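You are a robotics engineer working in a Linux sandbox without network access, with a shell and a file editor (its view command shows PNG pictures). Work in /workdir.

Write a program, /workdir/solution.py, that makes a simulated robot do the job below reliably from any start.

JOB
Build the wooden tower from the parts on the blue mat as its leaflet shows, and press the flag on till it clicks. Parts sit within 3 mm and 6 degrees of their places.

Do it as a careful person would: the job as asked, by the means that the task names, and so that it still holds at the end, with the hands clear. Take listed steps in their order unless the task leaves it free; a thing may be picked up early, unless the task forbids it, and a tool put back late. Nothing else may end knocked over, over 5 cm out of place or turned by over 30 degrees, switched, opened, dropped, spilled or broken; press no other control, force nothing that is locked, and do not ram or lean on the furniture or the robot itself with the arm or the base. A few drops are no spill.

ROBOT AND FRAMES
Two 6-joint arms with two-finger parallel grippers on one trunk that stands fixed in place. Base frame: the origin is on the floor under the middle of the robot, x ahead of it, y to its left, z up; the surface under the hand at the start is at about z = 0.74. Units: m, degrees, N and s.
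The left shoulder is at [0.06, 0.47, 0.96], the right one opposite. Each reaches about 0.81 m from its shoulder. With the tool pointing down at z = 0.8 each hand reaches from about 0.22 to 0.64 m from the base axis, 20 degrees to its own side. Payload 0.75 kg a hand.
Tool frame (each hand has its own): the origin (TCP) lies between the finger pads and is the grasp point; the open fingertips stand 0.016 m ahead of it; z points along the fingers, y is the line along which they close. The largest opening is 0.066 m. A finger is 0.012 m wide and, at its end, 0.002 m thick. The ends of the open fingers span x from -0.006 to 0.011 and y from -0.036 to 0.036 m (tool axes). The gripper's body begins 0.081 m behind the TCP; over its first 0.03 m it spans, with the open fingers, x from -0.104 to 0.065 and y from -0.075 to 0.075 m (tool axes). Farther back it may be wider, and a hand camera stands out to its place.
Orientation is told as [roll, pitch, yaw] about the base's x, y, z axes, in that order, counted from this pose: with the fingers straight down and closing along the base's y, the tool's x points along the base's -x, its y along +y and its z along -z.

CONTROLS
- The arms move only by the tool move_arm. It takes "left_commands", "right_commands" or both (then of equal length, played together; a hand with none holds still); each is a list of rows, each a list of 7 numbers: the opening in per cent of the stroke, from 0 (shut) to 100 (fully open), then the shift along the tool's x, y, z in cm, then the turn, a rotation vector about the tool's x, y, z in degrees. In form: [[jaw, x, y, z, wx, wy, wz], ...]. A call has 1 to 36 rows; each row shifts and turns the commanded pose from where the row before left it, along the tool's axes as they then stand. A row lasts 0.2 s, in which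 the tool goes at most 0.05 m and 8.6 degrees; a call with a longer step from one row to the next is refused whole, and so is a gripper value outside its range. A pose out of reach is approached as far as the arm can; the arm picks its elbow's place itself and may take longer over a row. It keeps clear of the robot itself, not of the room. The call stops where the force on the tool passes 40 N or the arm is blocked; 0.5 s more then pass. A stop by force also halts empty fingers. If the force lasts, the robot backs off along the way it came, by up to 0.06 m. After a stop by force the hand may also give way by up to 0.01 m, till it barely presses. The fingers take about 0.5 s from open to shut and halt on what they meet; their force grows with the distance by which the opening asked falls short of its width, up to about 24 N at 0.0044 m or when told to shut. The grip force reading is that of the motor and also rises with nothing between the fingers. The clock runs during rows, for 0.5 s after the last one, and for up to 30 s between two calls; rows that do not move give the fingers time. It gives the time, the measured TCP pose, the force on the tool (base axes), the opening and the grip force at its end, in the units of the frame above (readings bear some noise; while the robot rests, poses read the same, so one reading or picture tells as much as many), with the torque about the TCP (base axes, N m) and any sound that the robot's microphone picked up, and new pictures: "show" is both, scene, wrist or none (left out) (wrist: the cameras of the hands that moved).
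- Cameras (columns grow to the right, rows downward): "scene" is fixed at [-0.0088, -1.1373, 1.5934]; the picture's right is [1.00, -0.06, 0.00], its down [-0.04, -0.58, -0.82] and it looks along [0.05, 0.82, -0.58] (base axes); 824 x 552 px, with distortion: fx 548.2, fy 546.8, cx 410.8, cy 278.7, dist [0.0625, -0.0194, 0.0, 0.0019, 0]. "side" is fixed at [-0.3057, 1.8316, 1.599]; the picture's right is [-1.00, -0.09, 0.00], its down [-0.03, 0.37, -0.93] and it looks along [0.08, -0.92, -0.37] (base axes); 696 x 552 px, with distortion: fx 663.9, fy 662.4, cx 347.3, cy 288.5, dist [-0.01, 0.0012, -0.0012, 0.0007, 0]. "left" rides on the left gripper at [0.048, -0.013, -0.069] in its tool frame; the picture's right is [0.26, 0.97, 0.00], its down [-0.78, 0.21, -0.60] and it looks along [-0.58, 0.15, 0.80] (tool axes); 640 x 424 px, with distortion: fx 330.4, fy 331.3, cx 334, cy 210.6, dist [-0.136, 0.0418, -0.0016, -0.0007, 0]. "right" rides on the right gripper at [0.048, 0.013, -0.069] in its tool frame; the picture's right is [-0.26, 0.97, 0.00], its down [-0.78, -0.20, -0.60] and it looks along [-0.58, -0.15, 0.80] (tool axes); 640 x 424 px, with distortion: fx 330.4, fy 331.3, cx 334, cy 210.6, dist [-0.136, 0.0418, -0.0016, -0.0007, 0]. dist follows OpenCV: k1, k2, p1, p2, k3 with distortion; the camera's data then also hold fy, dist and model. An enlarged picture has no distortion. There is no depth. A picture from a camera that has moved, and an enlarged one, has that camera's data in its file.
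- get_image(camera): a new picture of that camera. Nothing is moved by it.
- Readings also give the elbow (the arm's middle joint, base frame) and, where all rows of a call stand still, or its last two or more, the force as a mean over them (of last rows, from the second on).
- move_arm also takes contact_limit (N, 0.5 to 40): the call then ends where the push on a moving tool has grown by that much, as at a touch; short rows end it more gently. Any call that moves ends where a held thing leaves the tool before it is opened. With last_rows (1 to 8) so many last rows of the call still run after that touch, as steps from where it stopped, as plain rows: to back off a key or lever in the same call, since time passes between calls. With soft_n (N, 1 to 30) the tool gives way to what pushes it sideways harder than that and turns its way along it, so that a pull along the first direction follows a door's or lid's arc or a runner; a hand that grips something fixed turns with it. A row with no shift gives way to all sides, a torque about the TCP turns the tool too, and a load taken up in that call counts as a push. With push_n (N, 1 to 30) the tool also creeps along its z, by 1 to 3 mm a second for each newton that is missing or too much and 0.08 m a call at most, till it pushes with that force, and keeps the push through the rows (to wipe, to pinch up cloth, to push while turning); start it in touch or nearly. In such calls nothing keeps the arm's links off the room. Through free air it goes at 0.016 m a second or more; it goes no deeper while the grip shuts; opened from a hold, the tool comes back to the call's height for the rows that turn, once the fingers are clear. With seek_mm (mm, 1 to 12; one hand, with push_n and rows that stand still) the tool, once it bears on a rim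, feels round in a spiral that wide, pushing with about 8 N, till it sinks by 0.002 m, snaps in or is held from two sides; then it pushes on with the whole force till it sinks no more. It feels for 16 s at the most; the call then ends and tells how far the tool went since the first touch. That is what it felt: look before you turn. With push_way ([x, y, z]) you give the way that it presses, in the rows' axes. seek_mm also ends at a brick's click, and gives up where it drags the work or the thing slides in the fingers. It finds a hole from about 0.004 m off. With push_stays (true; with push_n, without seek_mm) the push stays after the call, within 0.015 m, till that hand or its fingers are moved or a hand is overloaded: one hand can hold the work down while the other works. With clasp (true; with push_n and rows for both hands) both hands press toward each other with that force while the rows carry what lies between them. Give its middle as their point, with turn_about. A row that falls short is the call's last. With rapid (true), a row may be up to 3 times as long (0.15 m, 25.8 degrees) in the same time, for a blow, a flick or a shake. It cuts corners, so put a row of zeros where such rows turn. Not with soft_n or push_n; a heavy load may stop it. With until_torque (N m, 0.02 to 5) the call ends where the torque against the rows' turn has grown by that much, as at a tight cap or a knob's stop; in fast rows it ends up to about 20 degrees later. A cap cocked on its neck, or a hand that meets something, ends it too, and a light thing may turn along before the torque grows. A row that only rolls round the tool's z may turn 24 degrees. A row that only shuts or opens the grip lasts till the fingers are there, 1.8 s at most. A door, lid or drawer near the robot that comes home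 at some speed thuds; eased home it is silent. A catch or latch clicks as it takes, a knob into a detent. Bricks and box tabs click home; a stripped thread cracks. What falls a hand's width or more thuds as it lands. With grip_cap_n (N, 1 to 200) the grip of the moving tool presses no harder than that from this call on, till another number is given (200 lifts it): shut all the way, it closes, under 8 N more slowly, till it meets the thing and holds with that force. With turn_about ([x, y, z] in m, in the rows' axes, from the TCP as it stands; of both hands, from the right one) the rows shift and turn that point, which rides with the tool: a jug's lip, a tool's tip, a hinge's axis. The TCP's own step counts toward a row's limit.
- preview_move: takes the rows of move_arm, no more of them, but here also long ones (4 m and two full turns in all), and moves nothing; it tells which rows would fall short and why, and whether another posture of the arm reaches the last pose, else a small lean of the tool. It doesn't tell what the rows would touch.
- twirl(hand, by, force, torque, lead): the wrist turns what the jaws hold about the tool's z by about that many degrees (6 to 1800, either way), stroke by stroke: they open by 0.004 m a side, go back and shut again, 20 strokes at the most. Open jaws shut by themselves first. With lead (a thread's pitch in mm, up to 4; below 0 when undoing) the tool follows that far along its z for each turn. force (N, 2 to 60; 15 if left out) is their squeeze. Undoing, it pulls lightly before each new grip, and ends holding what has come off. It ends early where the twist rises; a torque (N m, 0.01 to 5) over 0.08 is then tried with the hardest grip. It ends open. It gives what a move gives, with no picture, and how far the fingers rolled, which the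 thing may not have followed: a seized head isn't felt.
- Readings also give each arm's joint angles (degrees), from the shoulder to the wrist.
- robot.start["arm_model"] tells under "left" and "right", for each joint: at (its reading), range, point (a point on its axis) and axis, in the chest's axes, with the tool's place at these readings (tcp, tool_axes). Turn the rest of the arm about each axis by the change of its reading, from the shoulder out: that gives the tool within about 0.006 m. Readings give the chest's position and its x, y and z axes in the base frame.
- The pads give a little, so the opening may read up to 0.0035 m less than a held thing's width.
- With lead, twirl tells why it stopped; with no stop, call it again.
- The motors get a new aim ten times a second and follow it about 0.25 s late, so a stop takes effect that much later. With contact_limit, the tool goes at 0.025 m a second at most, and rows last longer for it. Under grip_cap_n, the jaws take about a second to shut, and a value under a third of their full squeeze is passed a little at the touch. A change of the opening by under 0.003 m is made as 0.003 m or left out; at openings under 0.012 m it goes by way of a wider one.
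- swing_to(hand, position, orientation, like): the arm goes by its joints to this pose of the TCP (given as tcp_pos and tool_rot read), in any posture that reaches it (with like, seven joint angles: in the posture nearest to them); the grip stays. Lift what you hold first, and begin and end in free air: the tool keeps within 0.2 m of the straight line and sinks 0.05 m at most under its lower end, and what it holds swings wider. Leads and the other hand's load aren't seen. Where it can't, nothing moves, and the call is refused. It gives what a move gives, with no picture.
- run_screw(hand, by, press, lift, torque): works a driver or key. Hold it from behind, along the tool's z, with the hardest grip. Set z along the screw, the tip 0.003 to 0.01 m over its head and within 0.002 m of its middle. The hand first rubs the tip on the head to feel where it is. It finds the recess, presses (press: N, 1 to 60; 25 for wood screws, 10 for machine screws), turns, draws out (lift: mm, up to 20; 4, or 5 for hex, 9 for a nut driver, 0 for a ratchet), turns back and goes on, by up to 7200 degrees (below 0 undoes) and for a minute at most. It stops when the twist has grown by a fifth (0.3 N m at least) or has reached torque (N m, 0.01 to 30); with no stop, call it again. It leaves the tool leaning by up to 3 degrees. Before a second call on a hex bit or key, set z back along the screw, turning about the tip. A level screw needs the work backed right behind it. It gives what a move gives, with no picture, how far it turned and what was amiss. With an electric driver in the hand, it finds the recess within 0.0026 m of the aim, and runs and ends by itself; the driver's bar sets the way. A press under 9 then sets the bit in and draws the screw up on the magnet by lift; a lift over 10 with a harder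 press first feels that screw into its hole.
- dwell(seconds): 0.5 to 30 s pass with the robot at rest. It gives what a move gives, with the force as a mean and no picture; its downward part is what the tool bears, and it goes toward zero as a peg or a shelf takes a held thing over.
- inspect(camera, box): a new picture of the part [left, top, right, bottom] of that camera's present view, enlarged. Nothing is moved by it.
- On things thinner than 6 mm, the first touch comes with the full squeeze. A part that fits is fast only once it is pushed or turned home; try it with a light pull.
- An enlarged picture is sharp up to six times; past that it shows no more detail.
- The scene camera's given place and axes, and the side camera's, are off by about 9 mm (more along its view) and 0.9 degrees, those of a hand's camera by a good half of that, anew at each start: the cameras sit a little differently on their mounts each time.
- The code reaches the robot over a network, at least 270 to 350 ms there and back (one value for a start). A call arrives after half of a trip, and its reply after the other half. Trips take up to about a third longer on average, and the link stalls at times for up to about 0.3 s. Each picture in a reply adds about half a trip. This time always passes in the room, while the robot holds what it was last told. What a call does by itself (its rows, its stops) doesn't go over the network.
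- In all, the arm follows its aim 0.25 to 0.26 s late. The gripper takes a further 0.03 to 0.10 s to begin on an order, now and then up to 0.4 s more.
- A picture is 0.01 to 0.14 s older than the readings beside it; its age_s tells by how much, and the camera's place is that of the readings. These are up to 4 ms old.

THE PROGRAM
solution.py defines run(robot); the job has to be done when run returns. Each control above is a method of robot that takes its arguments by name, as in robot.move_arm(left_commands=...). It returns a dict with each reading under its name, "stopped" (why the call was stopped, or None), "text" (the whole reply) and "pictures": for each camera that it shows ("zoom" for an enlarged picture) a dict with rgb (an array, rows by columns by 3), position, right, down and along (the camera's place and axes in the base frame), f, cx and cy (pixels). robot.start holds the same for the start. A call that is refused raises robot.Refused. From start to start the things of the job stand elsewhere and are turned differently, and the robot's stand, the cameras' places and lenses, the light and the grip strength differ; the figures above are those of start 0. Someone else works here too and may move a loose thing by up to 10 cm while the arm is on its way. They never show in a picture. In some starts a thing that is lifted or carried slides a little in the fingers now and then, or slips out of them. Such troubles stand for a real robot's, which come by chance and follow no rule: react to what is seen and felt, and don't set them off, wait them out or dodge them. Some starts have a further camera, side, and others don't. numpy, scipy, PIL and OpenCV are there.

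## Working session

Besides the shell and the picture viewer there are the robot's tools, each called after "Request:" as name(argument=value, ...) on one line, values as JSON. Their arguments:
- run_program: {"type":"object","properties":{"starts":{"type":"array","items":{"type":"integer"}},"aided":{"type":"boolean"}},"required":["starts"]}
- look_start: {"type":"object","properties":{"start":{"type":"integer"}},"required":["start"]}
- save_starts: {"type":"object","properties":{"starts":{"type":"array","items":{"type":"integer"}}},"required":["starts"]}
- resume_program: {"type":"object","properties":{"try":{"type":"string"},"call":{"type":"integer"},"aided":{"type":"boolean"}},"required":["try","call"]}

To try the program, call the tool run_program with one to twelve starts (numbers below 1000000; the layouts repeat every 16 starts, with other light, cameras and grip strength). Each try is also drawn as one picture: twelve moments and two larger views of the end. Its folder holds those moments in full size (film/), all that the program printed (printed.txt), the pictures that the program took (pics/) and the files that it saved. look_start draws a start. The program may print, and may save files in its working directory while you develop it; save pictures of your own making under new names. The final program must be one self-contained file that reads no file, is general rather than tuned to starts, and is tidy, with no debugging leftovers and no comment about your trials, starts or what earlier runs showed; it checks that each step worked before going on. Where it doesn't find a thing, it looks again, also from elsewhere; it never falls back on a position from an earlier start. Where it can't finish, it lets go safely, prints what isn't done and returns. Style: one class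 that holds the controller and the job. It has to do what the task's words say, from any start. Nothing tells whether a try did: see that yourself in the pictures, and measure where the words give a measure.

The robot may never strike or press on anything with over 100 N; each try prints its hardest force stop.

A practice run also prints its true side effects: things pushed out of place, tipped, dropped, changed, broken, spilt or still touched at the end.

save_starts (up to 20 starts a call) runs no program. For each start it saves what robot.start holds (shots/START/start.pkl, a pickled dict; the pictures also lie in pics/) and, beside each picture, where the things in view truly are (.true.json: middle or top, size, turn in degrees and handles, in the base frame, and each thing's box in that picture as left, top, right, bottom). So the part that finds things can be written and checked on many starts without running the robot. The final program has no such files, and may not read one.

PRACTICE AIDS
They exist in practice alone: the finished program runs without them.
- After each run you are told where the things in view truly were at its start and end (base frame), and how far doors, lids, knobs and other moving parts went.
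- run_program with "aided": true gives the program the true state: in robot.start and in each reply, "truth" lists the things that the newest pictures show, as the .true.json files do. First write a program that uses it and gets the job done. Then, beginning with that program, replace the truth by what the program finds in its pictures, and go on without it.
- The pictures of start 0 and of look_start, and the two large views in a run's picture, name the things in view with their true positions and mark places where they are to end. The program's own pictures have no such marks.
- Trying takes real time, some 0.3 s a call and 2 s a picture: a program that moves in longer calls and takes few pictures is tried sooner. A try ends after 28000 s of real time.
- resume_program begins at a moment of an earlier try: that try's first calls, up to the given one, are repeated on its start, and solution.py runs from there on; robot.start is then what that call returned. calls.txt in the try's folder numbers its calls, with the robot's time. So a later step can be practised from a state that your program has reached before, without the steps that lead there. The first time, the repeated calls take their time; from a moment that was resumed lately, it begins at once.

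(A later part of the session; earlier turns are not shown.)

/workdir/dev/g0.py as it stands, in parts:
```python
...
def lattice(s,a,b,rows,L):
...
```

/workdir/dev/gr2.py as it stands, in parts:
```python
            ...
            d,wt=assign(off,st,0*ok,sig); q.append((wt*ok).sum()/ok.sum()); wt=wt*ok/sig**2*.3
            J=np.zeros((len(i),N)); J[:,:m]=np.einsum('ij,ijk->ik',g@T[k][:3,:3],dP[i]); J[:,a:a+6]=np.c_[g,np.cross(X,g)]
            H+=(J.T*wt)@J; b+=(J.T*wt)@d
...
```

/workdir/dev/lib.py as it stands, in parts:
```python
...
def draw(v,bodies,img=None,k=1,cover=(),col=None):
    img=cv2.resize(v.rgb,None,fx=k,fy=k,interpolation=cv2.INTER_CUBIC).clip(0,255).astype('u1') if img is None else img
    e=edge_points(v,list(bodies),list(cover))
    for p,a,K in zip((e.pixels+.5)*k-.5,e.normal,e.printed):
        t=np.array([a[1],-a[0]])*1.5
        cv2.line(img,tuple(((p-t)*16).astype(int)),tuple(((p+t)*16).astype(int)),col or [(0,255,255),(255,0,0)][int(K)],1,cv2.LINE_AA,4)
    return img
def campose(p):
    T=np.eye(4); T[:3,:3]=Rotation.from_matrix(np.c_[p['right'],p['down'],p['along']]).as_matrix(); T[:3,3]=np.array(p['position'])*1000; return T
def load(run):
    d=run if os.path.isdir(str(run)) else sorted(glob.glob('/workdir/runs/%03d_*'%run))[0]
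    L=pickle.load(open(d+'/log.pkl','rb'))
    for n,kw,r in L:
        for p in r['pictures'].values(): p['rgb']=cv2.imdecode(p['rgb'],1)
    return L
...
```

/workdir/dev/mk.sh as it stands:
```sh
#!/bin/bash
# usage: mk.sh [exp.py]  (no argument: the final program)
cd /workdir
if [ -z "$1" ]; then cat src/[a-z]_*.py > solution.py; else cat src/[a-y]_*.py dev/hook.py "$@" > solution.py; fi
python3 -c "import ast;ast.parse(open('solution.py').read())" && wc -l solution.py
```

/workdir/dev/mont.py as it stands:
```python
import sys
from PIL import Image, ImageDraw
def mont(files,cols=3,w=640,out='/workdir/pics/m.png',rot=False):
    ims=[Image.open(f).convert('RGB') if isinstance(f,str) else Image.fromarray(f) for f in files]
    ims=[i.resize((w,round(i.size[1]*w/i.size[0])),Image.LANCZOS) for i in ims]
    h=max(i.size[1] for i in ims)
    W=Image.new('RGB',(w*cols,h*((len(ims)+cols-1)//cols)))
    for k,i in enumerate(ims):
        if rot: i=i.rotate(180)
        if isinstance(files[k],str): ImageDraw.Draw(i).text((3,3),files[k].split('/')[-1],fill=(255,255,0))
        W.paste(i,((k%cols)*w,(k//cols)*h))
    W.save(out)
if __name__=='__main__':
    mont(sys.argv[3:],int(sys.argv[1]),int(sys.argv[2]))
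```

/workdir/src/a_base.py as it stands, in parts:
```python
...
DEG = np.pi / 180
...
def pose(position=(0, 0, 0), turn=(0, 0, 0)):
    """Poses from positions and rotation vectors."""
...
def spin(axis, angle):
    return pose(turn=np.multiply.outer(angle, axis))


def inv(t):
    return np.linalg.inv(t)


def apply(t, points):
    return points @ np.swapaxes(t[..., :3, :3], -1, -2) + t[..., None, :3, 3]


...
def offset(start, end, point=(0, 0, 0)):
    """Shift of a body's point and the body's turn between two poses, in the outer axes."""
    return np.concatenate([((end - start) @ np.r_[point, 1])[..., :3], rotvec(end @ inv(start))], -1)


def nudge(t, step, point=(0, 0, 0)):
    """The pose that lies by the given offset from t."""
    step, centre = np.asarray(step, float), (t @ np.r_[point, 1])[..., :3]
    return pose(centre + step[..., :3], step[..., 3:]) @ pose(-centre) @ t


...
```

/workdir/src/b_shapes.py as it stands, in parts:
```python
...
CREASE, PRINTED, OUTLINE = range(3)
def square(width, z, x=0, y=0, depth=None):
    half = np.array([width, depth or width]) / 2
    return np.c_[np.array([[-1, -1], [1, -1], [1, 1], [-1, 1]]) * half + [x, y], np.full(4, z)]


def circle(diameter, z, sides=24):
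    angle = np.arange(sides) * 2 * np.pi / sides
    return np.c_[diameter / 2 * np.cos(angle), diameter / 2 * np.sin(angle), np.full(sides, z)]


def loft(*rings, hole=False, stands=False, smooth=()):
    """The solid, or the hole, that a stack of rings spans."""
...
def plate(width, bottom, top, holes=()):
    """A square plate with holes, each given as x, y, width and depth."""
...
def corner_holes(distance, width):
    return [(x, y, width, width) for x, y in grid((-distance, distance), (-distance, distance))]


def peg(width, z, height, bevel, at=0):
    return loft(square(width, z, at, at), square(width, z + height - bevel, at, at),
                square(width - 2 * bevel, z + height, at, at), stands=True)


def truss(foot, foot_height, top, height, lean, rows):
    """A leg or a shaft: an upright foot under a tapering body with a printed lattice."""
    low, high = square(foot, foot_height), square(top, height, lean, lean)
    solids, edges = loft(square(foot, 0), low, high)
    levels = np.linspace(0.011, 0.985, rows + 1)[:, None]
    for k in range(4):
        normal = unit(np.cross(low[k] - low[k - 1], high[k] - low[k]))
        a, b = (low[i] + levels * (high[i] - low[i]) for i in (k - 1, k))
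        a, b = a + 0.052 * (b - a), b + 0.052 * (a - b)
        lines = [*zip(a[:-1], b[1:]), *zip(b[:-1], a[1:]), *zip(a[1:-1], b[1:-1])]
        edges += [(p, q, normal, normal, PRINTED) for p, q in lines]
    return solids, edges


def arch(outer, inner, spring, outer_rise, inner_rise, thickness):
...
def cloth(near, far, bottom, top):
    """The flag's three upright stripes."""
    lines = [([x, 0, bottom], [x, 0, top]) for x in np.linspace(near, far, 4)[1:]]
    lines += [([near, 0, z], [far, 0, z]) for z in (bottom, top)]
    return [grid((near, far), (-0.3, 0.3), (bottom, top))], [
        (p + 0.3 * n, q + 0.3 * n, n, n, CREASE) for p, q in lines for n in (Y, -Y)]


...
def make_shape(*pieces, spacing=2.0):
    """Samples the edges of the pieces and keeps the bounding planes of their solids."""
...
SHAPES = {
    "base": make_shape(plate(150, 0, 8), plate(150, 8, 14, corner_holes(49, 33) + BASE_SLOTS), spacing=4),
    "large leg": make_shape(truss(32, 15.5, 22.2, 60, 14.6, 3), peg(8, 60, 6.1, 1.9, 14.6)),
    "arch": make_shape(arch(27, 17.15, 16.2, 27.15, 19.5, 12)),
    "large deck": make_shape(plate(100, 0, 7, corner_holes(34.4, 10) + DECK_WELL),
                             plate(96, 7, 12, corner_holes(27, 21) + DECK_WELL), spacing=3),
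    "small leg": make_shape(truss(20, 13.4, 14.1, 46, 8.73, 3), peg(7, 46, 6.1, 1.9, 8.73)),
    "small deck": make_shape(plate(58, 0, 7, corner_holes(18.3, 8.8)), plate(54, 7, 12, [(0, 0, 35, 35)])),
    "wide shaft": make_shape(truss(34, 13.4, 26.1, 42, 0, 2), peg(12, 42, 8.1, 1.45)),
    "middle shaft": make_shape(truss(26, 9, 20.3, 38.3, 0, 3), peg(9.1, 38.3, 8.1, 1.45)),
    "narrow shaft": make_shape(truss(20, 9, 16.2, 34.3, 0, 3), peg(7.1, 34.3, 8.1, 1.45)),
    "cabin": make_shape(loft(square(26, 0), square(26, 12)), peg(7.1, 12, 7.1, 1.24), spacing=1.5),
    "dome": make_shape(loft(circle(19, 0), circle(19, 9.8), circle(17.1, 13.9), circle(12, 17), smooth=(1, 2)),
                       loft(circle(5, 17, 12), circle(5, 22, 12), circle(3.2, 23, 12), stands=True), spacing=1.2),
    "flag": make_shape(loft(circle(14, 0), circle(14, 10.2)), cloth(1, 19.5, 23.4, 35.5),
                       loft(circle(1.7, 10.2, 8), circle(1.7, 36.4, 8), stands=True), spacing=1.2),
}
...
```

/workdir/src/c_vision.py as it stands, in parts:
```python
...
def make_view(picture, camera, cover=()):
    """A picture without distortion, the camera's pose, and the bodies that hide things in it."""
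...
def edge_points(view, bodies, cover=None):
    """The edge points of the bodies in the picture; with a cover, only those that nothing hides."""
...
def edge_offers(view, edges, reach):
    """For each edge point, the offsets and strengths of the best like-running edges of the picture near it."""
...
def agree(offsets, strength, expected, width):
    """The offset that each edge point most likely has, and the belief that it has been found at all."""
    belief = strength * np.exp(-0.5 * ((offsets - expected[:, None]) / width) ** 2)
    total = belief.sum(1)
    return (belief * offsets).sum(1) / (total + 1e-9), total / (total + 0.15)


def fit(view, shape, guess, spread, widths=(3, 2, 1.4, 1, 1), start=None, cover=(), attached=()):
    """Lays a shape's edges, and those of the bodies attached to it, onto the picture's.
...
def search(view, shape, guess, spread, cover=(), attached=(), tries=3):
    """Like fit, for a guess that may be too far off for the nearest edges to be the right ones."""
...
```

Request:
run_program(starts=[0], aided=true)

```text
start 0: the program ran to its end; ended at 602 s after 225 calls; force stops 0; side effects: none; picture: runs/011_start0/film.png
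truly, at the start (base frame, m): tower base middle [0.533, -0.097, 0.747], turned -84.0 degrees; large tower leg middle [0.558, 0.03, 0.773], turned -66.0 degrees; large tower leg middle [0.601, 0.135, 0.773], turned -17.0 degrees; large tower leg middle [0.487, 0.033, 0.773], turned -90.0 degrees; large tower leg middle [0.518, 0.142, 0.773], turned 158.0 degrees; tower arch middle [0.374, -0.262, 0.762], turned 128.0 degrees; tower arch middle [0.307, 0.128, 0.762], turned -170.0 degrees; tower arch middle [0.458, 0.114, 0.762], turned -74.0 degrees; tower arch middle [0.282, 0.233, 0.762], turned 124.0 degrees; large tower deck middle [0.568, -0.262, 0.746], turned -88.0 degrees; small tower leg middle [0.299, 0.076, 0.766], turned -161.0 degrees; small tower leg middle [0.339, -0.179, 0.766], turned -114.0 degrees; small tower leg middle [0.4, 0.149, 0.766], turned 164.0 degrees; small tower leg middle [0.375, -0.037, 0.766], turned -93.0 degrees; small tower deck middle [0.36, -0.345, 0.746], turned 147.0 degrees; wide tower shaft middle [0.531, -0.361, 0.765], turned 96.0 degrees
truly, at the end (base frame, m): tower base middle [0.533, -0.097, 0.747], turned -84.0 degrees; large tower leg middle [0.558, 0.03, 0.773], turned -66.0 degrees; large tower leg middle [0.601, 0.135, 0.773], turned -17.0 degrees; large tower leg middle [0.489, 0.033, 0.773], turned -90.0 degrees; large tower leg middle [0.518, 0.142, 0.773], turned 158.0 degrees; tower arch middle [0.374, -0.261, 0.762], turned 128.0 degrees; tower arch middle [0.307, 0.128, 0.762], turned -170.0 degrees; tower arch middle [0.458, 0.114, 0.762], turned -74.0 degrees; tower arch middle [0.282, 0.233, 0.762], turned 124.0 degrees; large tower deck middle [0.57, -0.278, 0.746], turned -90.0 degrees; small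 tower leg middle [0.299, 0.076, 0.766], turned -161.0 degrees; small tower leg middle [0.339, -0.182, 0.766], turned -114.0 degrees; small tower leg middle [0.4, 0.149, 0.766], turned 164.0 degrees; small tower leg middle [0.375, -0.037, 0.766], turned -93.0 degrees; small tower deck middle [0.36, -0.346, 0.746], turned 147.0 degrees; wide tower shaft middle [0.531, -0.359, 0.765], turned 96.0 degrees
0.82]
  at [ 0.28 -0.25  0.4   0.18  0.09  0.2 ]
  width 14.7 23.6
  in hand 0.79 [ 0.3  -0.65 -0.01 -0.76 -0.08  0.51] 14.7
  back 0.8 [ 0.02 -0.01  0.19  0.38  0.03 -0.23] 14.7
narrow shaft found 0.62 [421.   -92.13 741.13] -8.754994821480054
  close 0.83 [0.04 0.91 1.29 0.28 0.15 0.83]
  at [-0.24  0.61  0.28  0.09 -0.11  0.06]
  width 16.8 24.3
  in hand 0.79 [-0.34  0.31 -0.28  0.15 -0.07 -0.  ] 16.8
  back 0.81 [ 0.12 -0.   -0.09  0.09 -0.03  0.11] 16.8
cabin found 0.76 [310.3  -76.66 740.82] 37.582818154425176
  close 0.81 [0.4  0.74 1.33 0.33 0.62 0.28]
  at [-0.51  0.16  0.39  0.04 -0.02  0.22]
  width 25.2 24.3
  in hand 0.76 [-0.49  0.32 -0.46  0.11  0.09 -0.  ] 25.2
  back 0.75 [ 0.19 -0.01 -0.01 -0.05 -0.22 -0.1 ] 25.2
dome found 0.79 [ 282.28 -327.85  739.71] -120.109950922932
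  close 0.84 [ 0.1   0.31  1.65  0.3  -0.15 -0.13]
  at [-0.5  -0.08 -0.96  0.04  0.15 -0.26]
  width 18.2 24.3
  in hand 0.81 [-0.17  0.61  0.17 -0.29  0.28 -0.06] 18.2
  back 0.82 [ 0.03 -0.02  0.    0.1  -0.05  0.08] 18.2
small deck found 0.77 [ 357.43 -347.31  739.17] -32.39635564341241
  close 0.83 [ 0.66  0.38 -0.02 -0.03  0.06  0.02]
  at [-0.46 -0.78  0.43  0.1   0.22 -0.09]
  width 57.0 24.1
  in hand 0.8 [ 0.11  0.01 -0.27 -0.06 -0.06  0.02] 57.0
  back 0.81 [ 0.07 -0.01 -0.04 -0.11  0.14 -0.01] 57.0
large deck found 0.75 [ 566.14 -265.37  739.8 ] -178.0001784397927
  close 0.76 [-0.17  1.49  0.    0.34  0.2   0.01]
  at [ 0.79 -0.04  0.55  0.13 -0.11 -0.26]
  width 36.4 23.9
  in hand 0.24 [ 0.11  2.42  1.88  2.22  1.91 -0.18] 0.0
  back 0.29 [ 1.26 -2.33  5.99 -1.24 -1.52  1.75] 0.0
arch found 0.77 [ 373.11 -264.93  738.93] -51.464651117350904
  close 0.84 [-0.5   0.23  0.43 -0.11  0.37  0.07]
  at [-0.13  1.5  -0.23  0.25 -0.07 -0.27]
  width 11.2 24.2
  in hand 0.82 [-0.69  0.96 -0.19  0.92 -0.31  0.26] 11.2
  back 0.82 [ 0.19 -0.01  4.97 -0.59  0.39  0.08] 11.2
large leg found 0.67 [490.42  26.21 741.63] 90.21221124486057
  close 0.8 [ 0.69 -0.3   1.31 -0.35 -0.65 -0.05]
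  at [ 0.7   0.21  1.54 -0.2   0.05 -0.16]
  width 23.8 23.9
  in hand 0.75 [-0.04  1.87 -0.21  2.5   0.01 -0.2 ] 23.8
  back 0.77 [ 0.04 -0.01  0.03 -0.16  0.05 -0.04] 23.8
middle shaft found 0.51 [325.76  14.65 739.32] -29.831901548754285
  close 0.84 [ 1.02 -1.26  1.5  -0.2  -0.16  0.66]
  at [ 1.57  1.4   0.31  0.41  0.13 -0.1 ]
  width 21.3 24.2
  in hand 0.82 [ 1.26  2.11  1.34 -0.09  0.55 -0.28] 21.3
  back 0.81 [ 0.2  -0.    0.05 -0.02  0.03  0.11] 21.3
real time 453 s, 226 calls
```

```bash
cd /workdir; cat > dev/t5.py <<'E'
from lib import *
L=load(11); out=pickle.load(open('/workdir/runs/011_start0/out.pkl','rb'))
mont([L[i][2]['pictures']['zoom']['rgb'][::-1,::-1].copy() for n,c,P,i in out if n!='large deck'],5,390)
for i,(n,kw,r) in enumerate(L):
    if r.get('stopped') or 'sound' in r.get('text','') or 'heard' in r.get('text',''): print(i,n,r['stopped'],[l for l in r['text'].split('\n') if not l.startswith(('left_','right_','chest'))]); print(np.array(kw.get('right_commands',[])))
E
python3 dev/t5.py; head -8 runs/011_start0/printed.txt
```

```text
144 move_arm stopped in row 6 (right hand): the held thing left the tool; the commanded pose is now the measured one ['time: 375.2', "right joints allow a turn about the tool's z of: [150.0, -190.0]", 'stopped in row 6 (right hand): the held thing left the tool; the commanded pose is now the measured one']
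[[ 0.   -0.24  0.38 -0.97 -0.15 -0.67 -0.4 ]
 [ 0.   -0.04  0.13 -1.95 -0.08 -0.15 -0.07]
 [ 0.    0.03  0.11 -1.8  -0.04  0.01 -0.1 ]
 [ 0.    0.03  0.11 -1.8  -0.04  0.01 -0.1 ]
 [ 0.    0.03  0.11 -1.8  -0.04  0.01 -0.11]
 [ 0.    0.03  0.11 -1.8  -0.03  0.01 -0.12]
 [ 0.    0.    0.    0.    0.    0.    0.  ]]
wide shaft found 0.71 [ 528.87 -363.86  739.84] -174.3777723641267
  close 0.8 [0.39 0.45 0.47 0.07 0.07 0.28]
  at [-0.78  1.18 -0.47  0.19  0.13  0.1 ]
  width 28.7 23.8
  in hand 0.82 [-0.03  1.4   0.02  0.43  0.   -0.04] 28.7
  back 0.82 [0.14 0.   0.07 0.02 0.04 0.03] 28.7
small leg found 0.61 [ 339.62 -185.82  740.43] 66.70857612237975
  close 0.8 [-0.82  0.43  2.09  0.01 -0.5  -0.82]
```

View /workdir/pics/m.png

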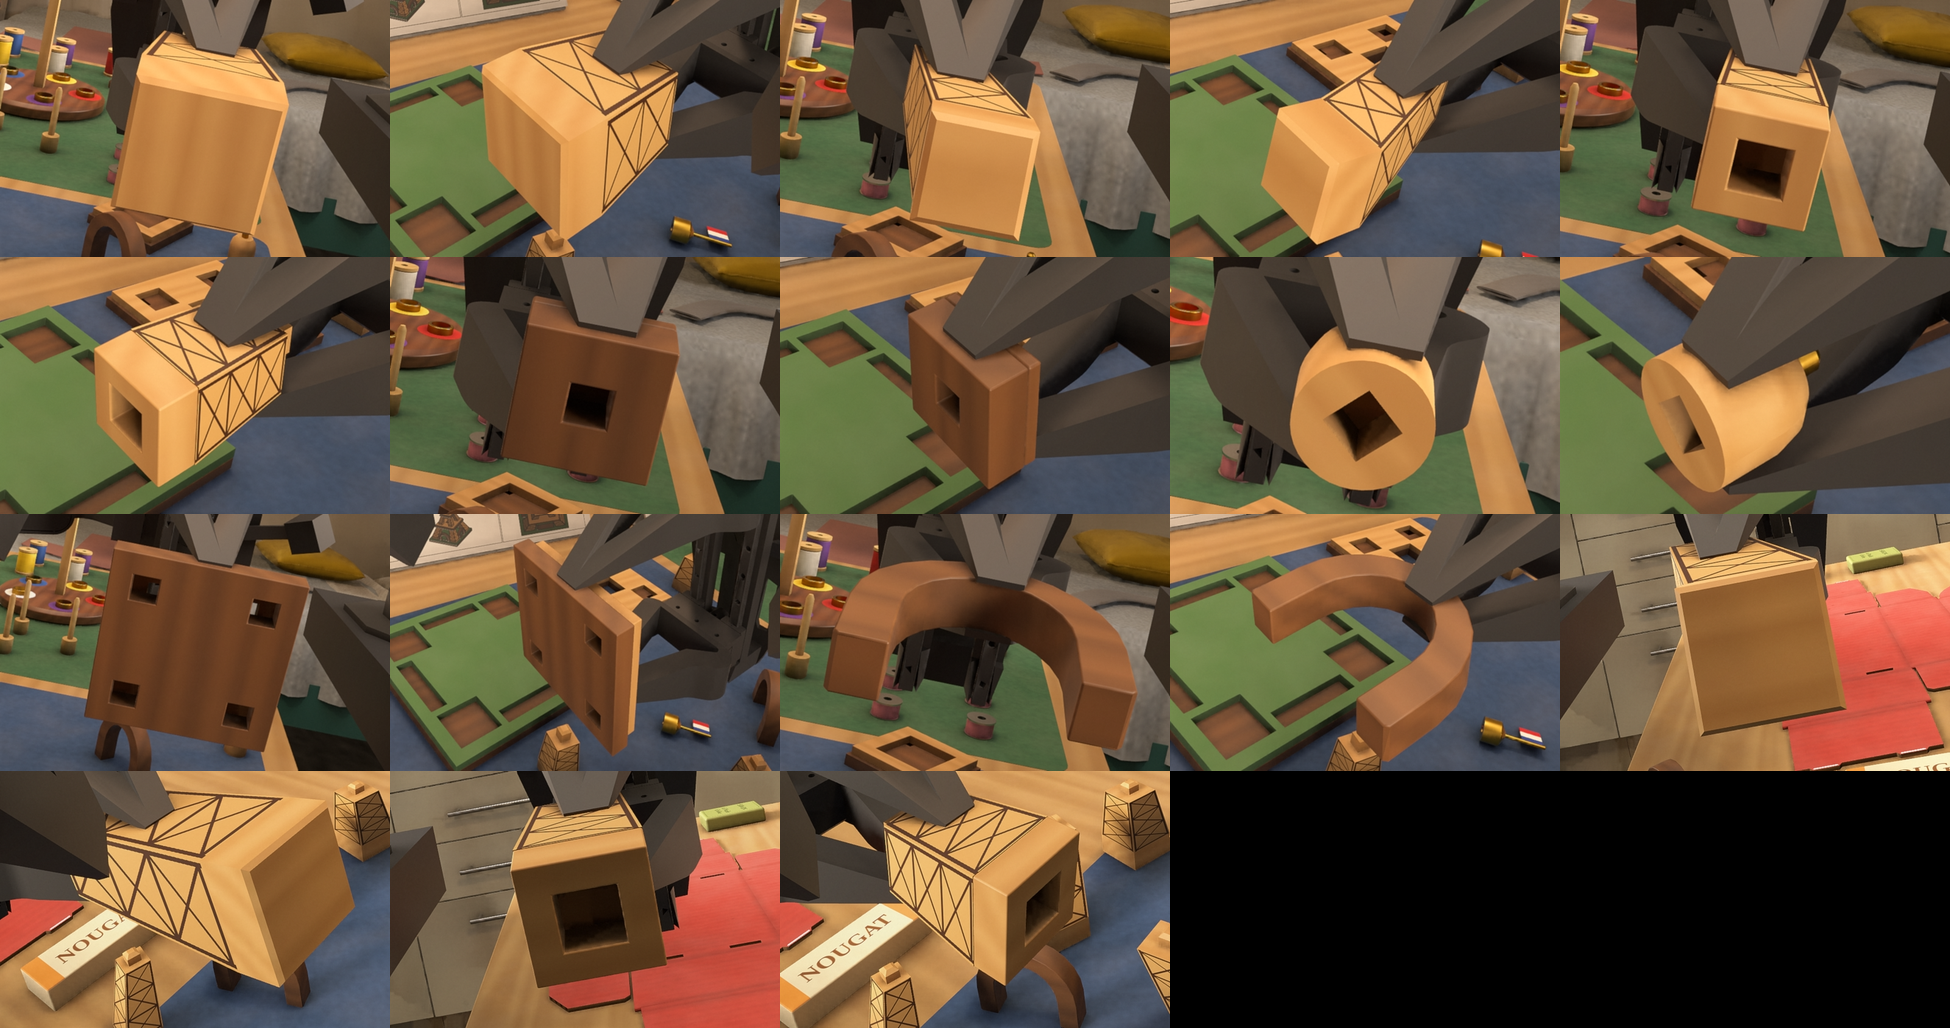

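```bash
cd /workdir
python3 - <<'E'
import re
s=open('/workdir/src/b_shapes.py').read()
s=s.replace('''def truss(foot, foot_height, top, height, lean, rows):
    """A leg or a shaft: an upright foot under a tapering body with a printed lattice."""
    low, high = square(foot, foot_height), square(top, height, lean, lean)
    solids, edges = loft(square(foot, 0), low, high)
''','''def socket(width):
    """The rim of a square hole in the underside."""
    rim = square(width, 0)
    return [], [(a, b, -Z, -Z, CREASE) for a, b in zip(rim, np.roll(rim, 1, 0))]


def truss(foot, foot_height, top, height, rows, lean=0, bevel=0):
    """A leg or a shaft: an upright foot under a tapering body with a printed lattice."""
    low, high = square(foot, foot_height), square(top, height, lean, lean)
    sole = [square(foot - 2 * bevel, 0)] if bevel else []
    solids, edges = loft(*sole, square(foot, bevel), low, high)
''')
s=s.replace("truss(32, 15.5, 22.2, 60, 14.6, 3)","truss(32, 15.5, 22.2, 60, 3, 14.6, 1.5)").replace("truss(20, 13.4, 14.1, 46, 8.73, 3)","truss(20, 13.4, 14.1, 46, 3, 8.73, 1.3)").replace("truss(34, 13.4, 26.1, 42, 0, 2)","truss(34, 13.4, 26.1, 42, 2, 0, 1.3)").replace("38.3, 0, 3), peg(9.1, 38.3, 8.1, 1.45)","38.3, 3), peg(9.1, 38.3, 8.1, 1.45), socket(13)").replace("34.3, 0, 3), peg(7.1, 34.3, 8.1, 1.45)","34.3, 3), peg(7.1, 34.3, 8.1, 1.45), socket(10)").replace("peg(7.1, 12, 7.1, 1.24), spacing","peg(7.1, 12, 7.1, 1.24), socket(8), spacing").replace("stands=True), spacing=1.2),\n    \"flag\"","stands=True),\n                       socket(8), spacing=1.2),\n    \"flag\"")
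open('/workdir/src/b_shapes.py','w').write(s)
E
cat > dev/bundle.py <<'E'
from lib import *
def M(*p,sp=1.2): return make_shape(*p,spacing=sp)
def tower(rows):
    def f(fw,fh,tw,h,pw,ph,pb,lean=0,bev=0,hole=0): return M(truss(fw,fh,tw,h,rows,lean,bev),peg(pw,h,ph,pb,lean),*([socket(hole)] if hole else []))
    return f
MOD={
'large leg':(tower(3),dict(fw=32,fh=15.5,tw=22.2,h=60,pw=8,ph=6.1,pb=1.9,lean=14.6,bev=1.5)),
'small leg':(tower(3),dict(fw=20,fh=13.4,tw=14.1,h=46,pw=7,ph=6.1,pb=1.9,lean=8.73,bev=1.3)),
'wide shaft':(tower(2),dict(fw=34,fh=13.4,tw=26.1,h=42,pw=12,ph=8.1,pb=1.45,bev=1.3)),
'middle shaft':(tower(3),dict(fw=26,fh=9,tw=20.3,h=38.3,pw=9.1,ph=8.1,pb=1.45,hole=13)),
'narrow shaft':(tower(3),dict(fw=20,fh=9,tw=16.2,h=34.3,pw=7.1,ph=8.1,pb=1.45,hole=10)),
'cabin':(lambda fw,h,pw,ph,pb,hole:M(loft(square(fw,0),square(fw,h)),peg(pw,h,ph,pb),socket(hole)),dict(fw=26,h=12,pw=7.1,ph=7.1,pb=1.24,hole=8)),
'dome':(lambda fw,z1,d2,z2,d3,h,pd,ph,pt,hole:M(loft(circle(fw,0),circle(fw,z1),circle(d2,z2),circle(d3,h),smooth=(1,2)),loft(circle(pd,h,12),circle(pd,h+ph-1,12),circle(pt,h+ph,12),stands=True),socket(hole)),dict(fw=19,z1=9.8,d2=17.1,z2=13.9,d3=12,h=17,pd=5,ph=6,pt=3.2,hole=8)),
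'small deck':(lambda fw,z,h,w2,hc,hw,pw:M(plate(fw,0,z,corner_holes(hc,hw)),plate(w2,z,h,[(0,0,pw,pw)]),sp=2),dict(fw=58,z=7,h=12,w2=54,hc=18.3,hw=8.8,pw=35)),
'large deck':(lambda fw,z,h,w2,hc,hw,pc,pw,cw:M(plate(fw,0,z,corner_holes(hc,hw)+[(0,0,cw,cw)]),plate(w2,z,h,corner_holes(pc,pw)+[(0,0,cw,cw)]),sp=2),dict(fw=100,z=7,h=12,w2=96,hc=34.4,hw=10,pc=27,pw=21,cw=26)),
'base':(lambda fw,z,h,pc,pw,sc,sw,sl:M(plate(fw,0,z),plate(fw,z,h,corner_holes(pc,pw)+[(sc,0,sw,sl),(-sc,0,sw,sl),(0,sc,sl,sw),(0,-sc,sl,sw)]),sp=3),dict(fw=150,z=8,h=14,pc=49,pw=33,sc=60,sw=13,sl=55)),
'arch':(lambda fw,ri,sp,vo,vi,t:M(arch(fw/2,ri,sp,vo,vi,t)),dict(fw=54,ri=17.15,sp=16.2,vo=27.15,vi=19.5,t=12)),
'flag':(lambda fw,h,pd,top,x1,z0,z1:M(loft(circle(fw,0),circle(fw,h)),cloth(1,x1,z0,z1),loft(circle(pd,h,8),circle(pd,top,8),stands=True)),dict(fw=14,h=10.2,pd=1.7,top=36.4,x1=19.5,z0=23.4,z1=35.5)),
}
def bundle(name,obs,P=None,widths=(3,2,2,1.5,1.5,1,1,1),fixed=('fw',)):
    f,P0=MOD[name]; P=dict(P or P0); keys=[k for k in P if k not in fixed]; m=len(keys); Ts=[T for v,T in obs]
    for w in widths:
        s=f(**P); dP=[]
        for k in keys:
            t=f(**{**P,k:P[k]+1e-4}); dP.append((t.points-s.points)/1e-4 if len(t.points)==len(s.points) else 0*s.points)
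        dP=np.stack(dP,-1); H=np.eye(m)/.5**2; g=np.zeros(m); keep=[]; sc=[]
        from scipy.spatial import cKDTree; tree=cKDTree(s.points)
        for (v,_),T in zip(obs,Ts):
            e=edge_points(v,[(s,T)],v.cover); idx=tree.query(apply(inv(T),e.points))[1]
            off,bel=agree(*edge_offers(v,e,3*w),0*e.weight,w); W=bel*e.weight/w**2*.4; sc.append(np.average(bel,weights=e.weight))
            A=np.einsum('ij,ijk->ik',e.slope@T[:3,:3],dP[idx]); B=np.c_[e.slope,np.cross(e.points-apply(T,s.centre[None]),e.slope)]
            Bi=np.linalg.inv((B.T*W)@B+np.diag([.1]*3+[100]*3)); AB=(A.T*W)@B
            H+=(A.T*W)@A-AB@Bi@AB.T; g+=(A.T*W)@off-AB@Bi@((B.T*W)@off); keep.append((Bi,(B.T*W)@off,AB))
        x=np.linalg.solve(H,g)*1.3
        for k,d in zip(keys,x): P[k]+=d
        Ts=[nudge(T,Bi@(r-AB.T@x),s.centre) for T,(Bi,r,AB) in zip(Ts,keep)]
    print(name,len(obs),'%.2f'%np.mean(sc),' '.join('%s=%.2f(%.2f)'%(k,P[k],e) for k,e in zip(keys,np.sqrt(np.diag(np.linalg.inv(H))))))
    return f(**P),Ts
E
cat > dev/t6.py <<'E'
from bundle import *
L=load(11); out=pickle.load(open('/workdir/runs/011_start0/out.pkl','rb')); ims=[]
O={}
for n,cam,P,i in out:
    if n=='large deck': continue
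    v=make_view(L[i][2]['pictures']['zoom'],cam); s=SHAPES[n]
    fs=[search(v,s,P@spin(Z,a*DEG),[2.5,2.5,2.5,.02,.02,.02]) for a in (range(0,90,10) if n=='dome' else [0])]; f=max(fs,key=lambda f:f.score)
    print(n,round(f.score,2),offset(P,f.pose)*U); O.setdefault(n,[]).append((v,f.pose))
old=pickle.load(open('/workdir/runs/004_start0/log.pkl','rb')); D=pickle.load(open('armdata.pkl','rb'))
nm=dict(base='base',legL='large leg',legS='small leg',wide='wide shaft',mid='middle shaft',narrow='narrow shaft',deckL='large deck',deckS='small deck',cabin='cabin',dome='dome',arch='arch')
for d in D:
    n=nm[d[1]]; p=old[d[0]][3]; p=p['pictures']['zoom'] if 'pictures' in p else p; v=make_view(p,campose(p)); T=d[6].copy(); T[:3,3]*=1000; T=v.camera@T@pose([0,0,-1.3*(d[1] in('legL','legS','wide','base'))])
    f=fit(v,SHAPES[n],T,[3,3,3,.05,.05,.05]); O.setdefault(n,[]).append((v,f.pose))
for n,o in O.items():
    s,Ts=bundle(n,o)
    if n not in('base','large deck'): ims.append(draw(o[0][0],[(s,Ts[0])]))
mont(ims,3,560)
E
cd dev; python3 t6.py
```

```text
wide shaft 0.73 [-1.31  3.34 -0.79  0.32  0.17  0.26]
wide shaft 0.7 [-2.77  3.35 -0.55  0.29  0.13  0.35]
small leg 0.7 [-0.1   3.71 -2.13  0.66 -0.5   0.39]
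small leg 0.64 [-1.16  2.65 -3.3   0.57 -0.82  0.77]
narrow shaft 0.61 [-1.28  0.27 -1.43 -0.71  0.14  0.25]
narrow shaft 0.64 [-0.93  0.34 -1.24 -0.26 -0.91  0.36]
cabin 0.75 [-1.04  0.01 -1.04 -0.67 -0.07 -0.11]
cabin 0.7 [-0.33  0.06 -1.33 -0.26 -0.58 -0.58]
dome 0.59 [  0.07   5.42  -0.88  -0.2  -49.36   9.46]
dome 0.59 [ -1.71   5.08  -0.85  -0.06 -48.91   9.45]
small deck 0.7 [-0.81  2.16 -0.69 -0.16 -0.03  0.17]
small deck 0.71 [-0.55  2.77 -2.17  0.19 -0.11  0.08]
arch 0.68 [-1.6   0.23 -2.53  0.39  0.64  0.49]
arch 0.73 [-1.67  0.2  -4.83  0.24 -0.25  0.9 ]
large leg 0.77 [ 1.07 -3.34  2.31 -0.31 -0.4   0.04]
large leg 0.57 [ 0.64 -2.07  3.12 -0.6  -0.12 -0.17]
middle shaft 0.69 [ 1.   -0.13  1.67  0.47 -0.28  0.64]
middle shaft 0.7 [ 1.78 -0.14  2.05  0.17 -0.9   0.15]
wide shaft 5 0.77 fh=13.18(0.05) tw=26.13(0.05) h=41.82(0.08) pw=12.07(0.04) ph=8.03(0.05) pb=1.42(0.03) bev=1.21(0.02)
small leg 8 0.77 fh=13.32(0.06) tw=14.14(0.04) h=45.83(0.14) pw=7.06(0.04) ph=6.07(0.05) pb=1.81(0.04) lean=8.78(0.05) bev=1.23(0.02)
narrow shaft 4 0.73 fh=9.32(0.05) tw=16.01(0.06) h=34.45(0.10) pw=7.04(0.05) ph=8.19(0.06) pb=1.42(0.04) hole=10.33(0.06)
cabin 5 0.78 h=11.84(0.05) pw=7.15(0.04) ph=7.16(0.06) pb=1.22(0.04) hole=8.21(0.07)
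dome 2 0.69 z1=10.00(0.28) d2=16.94(0.26) z2=14.00(0.29) d3=11.94(0.39) h=16.99(0.18) pd=4.87(0.24) ph=5.96(0.20) pt=2.76(0.40) hole=7.39(0.06)
small deck 4 0.76 z=6.95(0.08) h=11.88(0.09) w2=54.06(0.06) hc=18.09(0.04) hw=8.24(0.09) pw=35.02(0.06)
arch 8 0.80 ri=17.17(0.02) sp=16.11(0.12) vo=27.11(0.13) vi=19.42(0.13) t=11.75(0.03)
large leg 8 0.77 fh=15.58(0.06) tw=22.20(0.50) h=60.01(0.12) pw=8.05(0.04) ph=6.09(0.06) pb=1.82(0.04) lean=14.87(0.50) bev=1.24(0.02)
middle shaft 5 0.76 fh=9.29(0.04) tw=20.19(0.06) h=38.53(0.09) pw=9.10(0.04) ph=8.15(0.05) pb=1.42(0.04) hole=12.83(0.07)
base 3 0.81 z=6.71(0.19) h=12.60(0.19) pc=49.05(0.04) pw=32.81(0.07) sc=60.07(0.05) sw=12.76(0.07) sl=54.82(0.17)
large deck 3 0.78 z=6.72(0.09) h=11.53(0.10) w2=96.02(0.07) hc=35.34(0.10) hw=11.97(0.19) pc=27.00(0.50) pw=21.00(0.50) cw=25.89(0.08)
```

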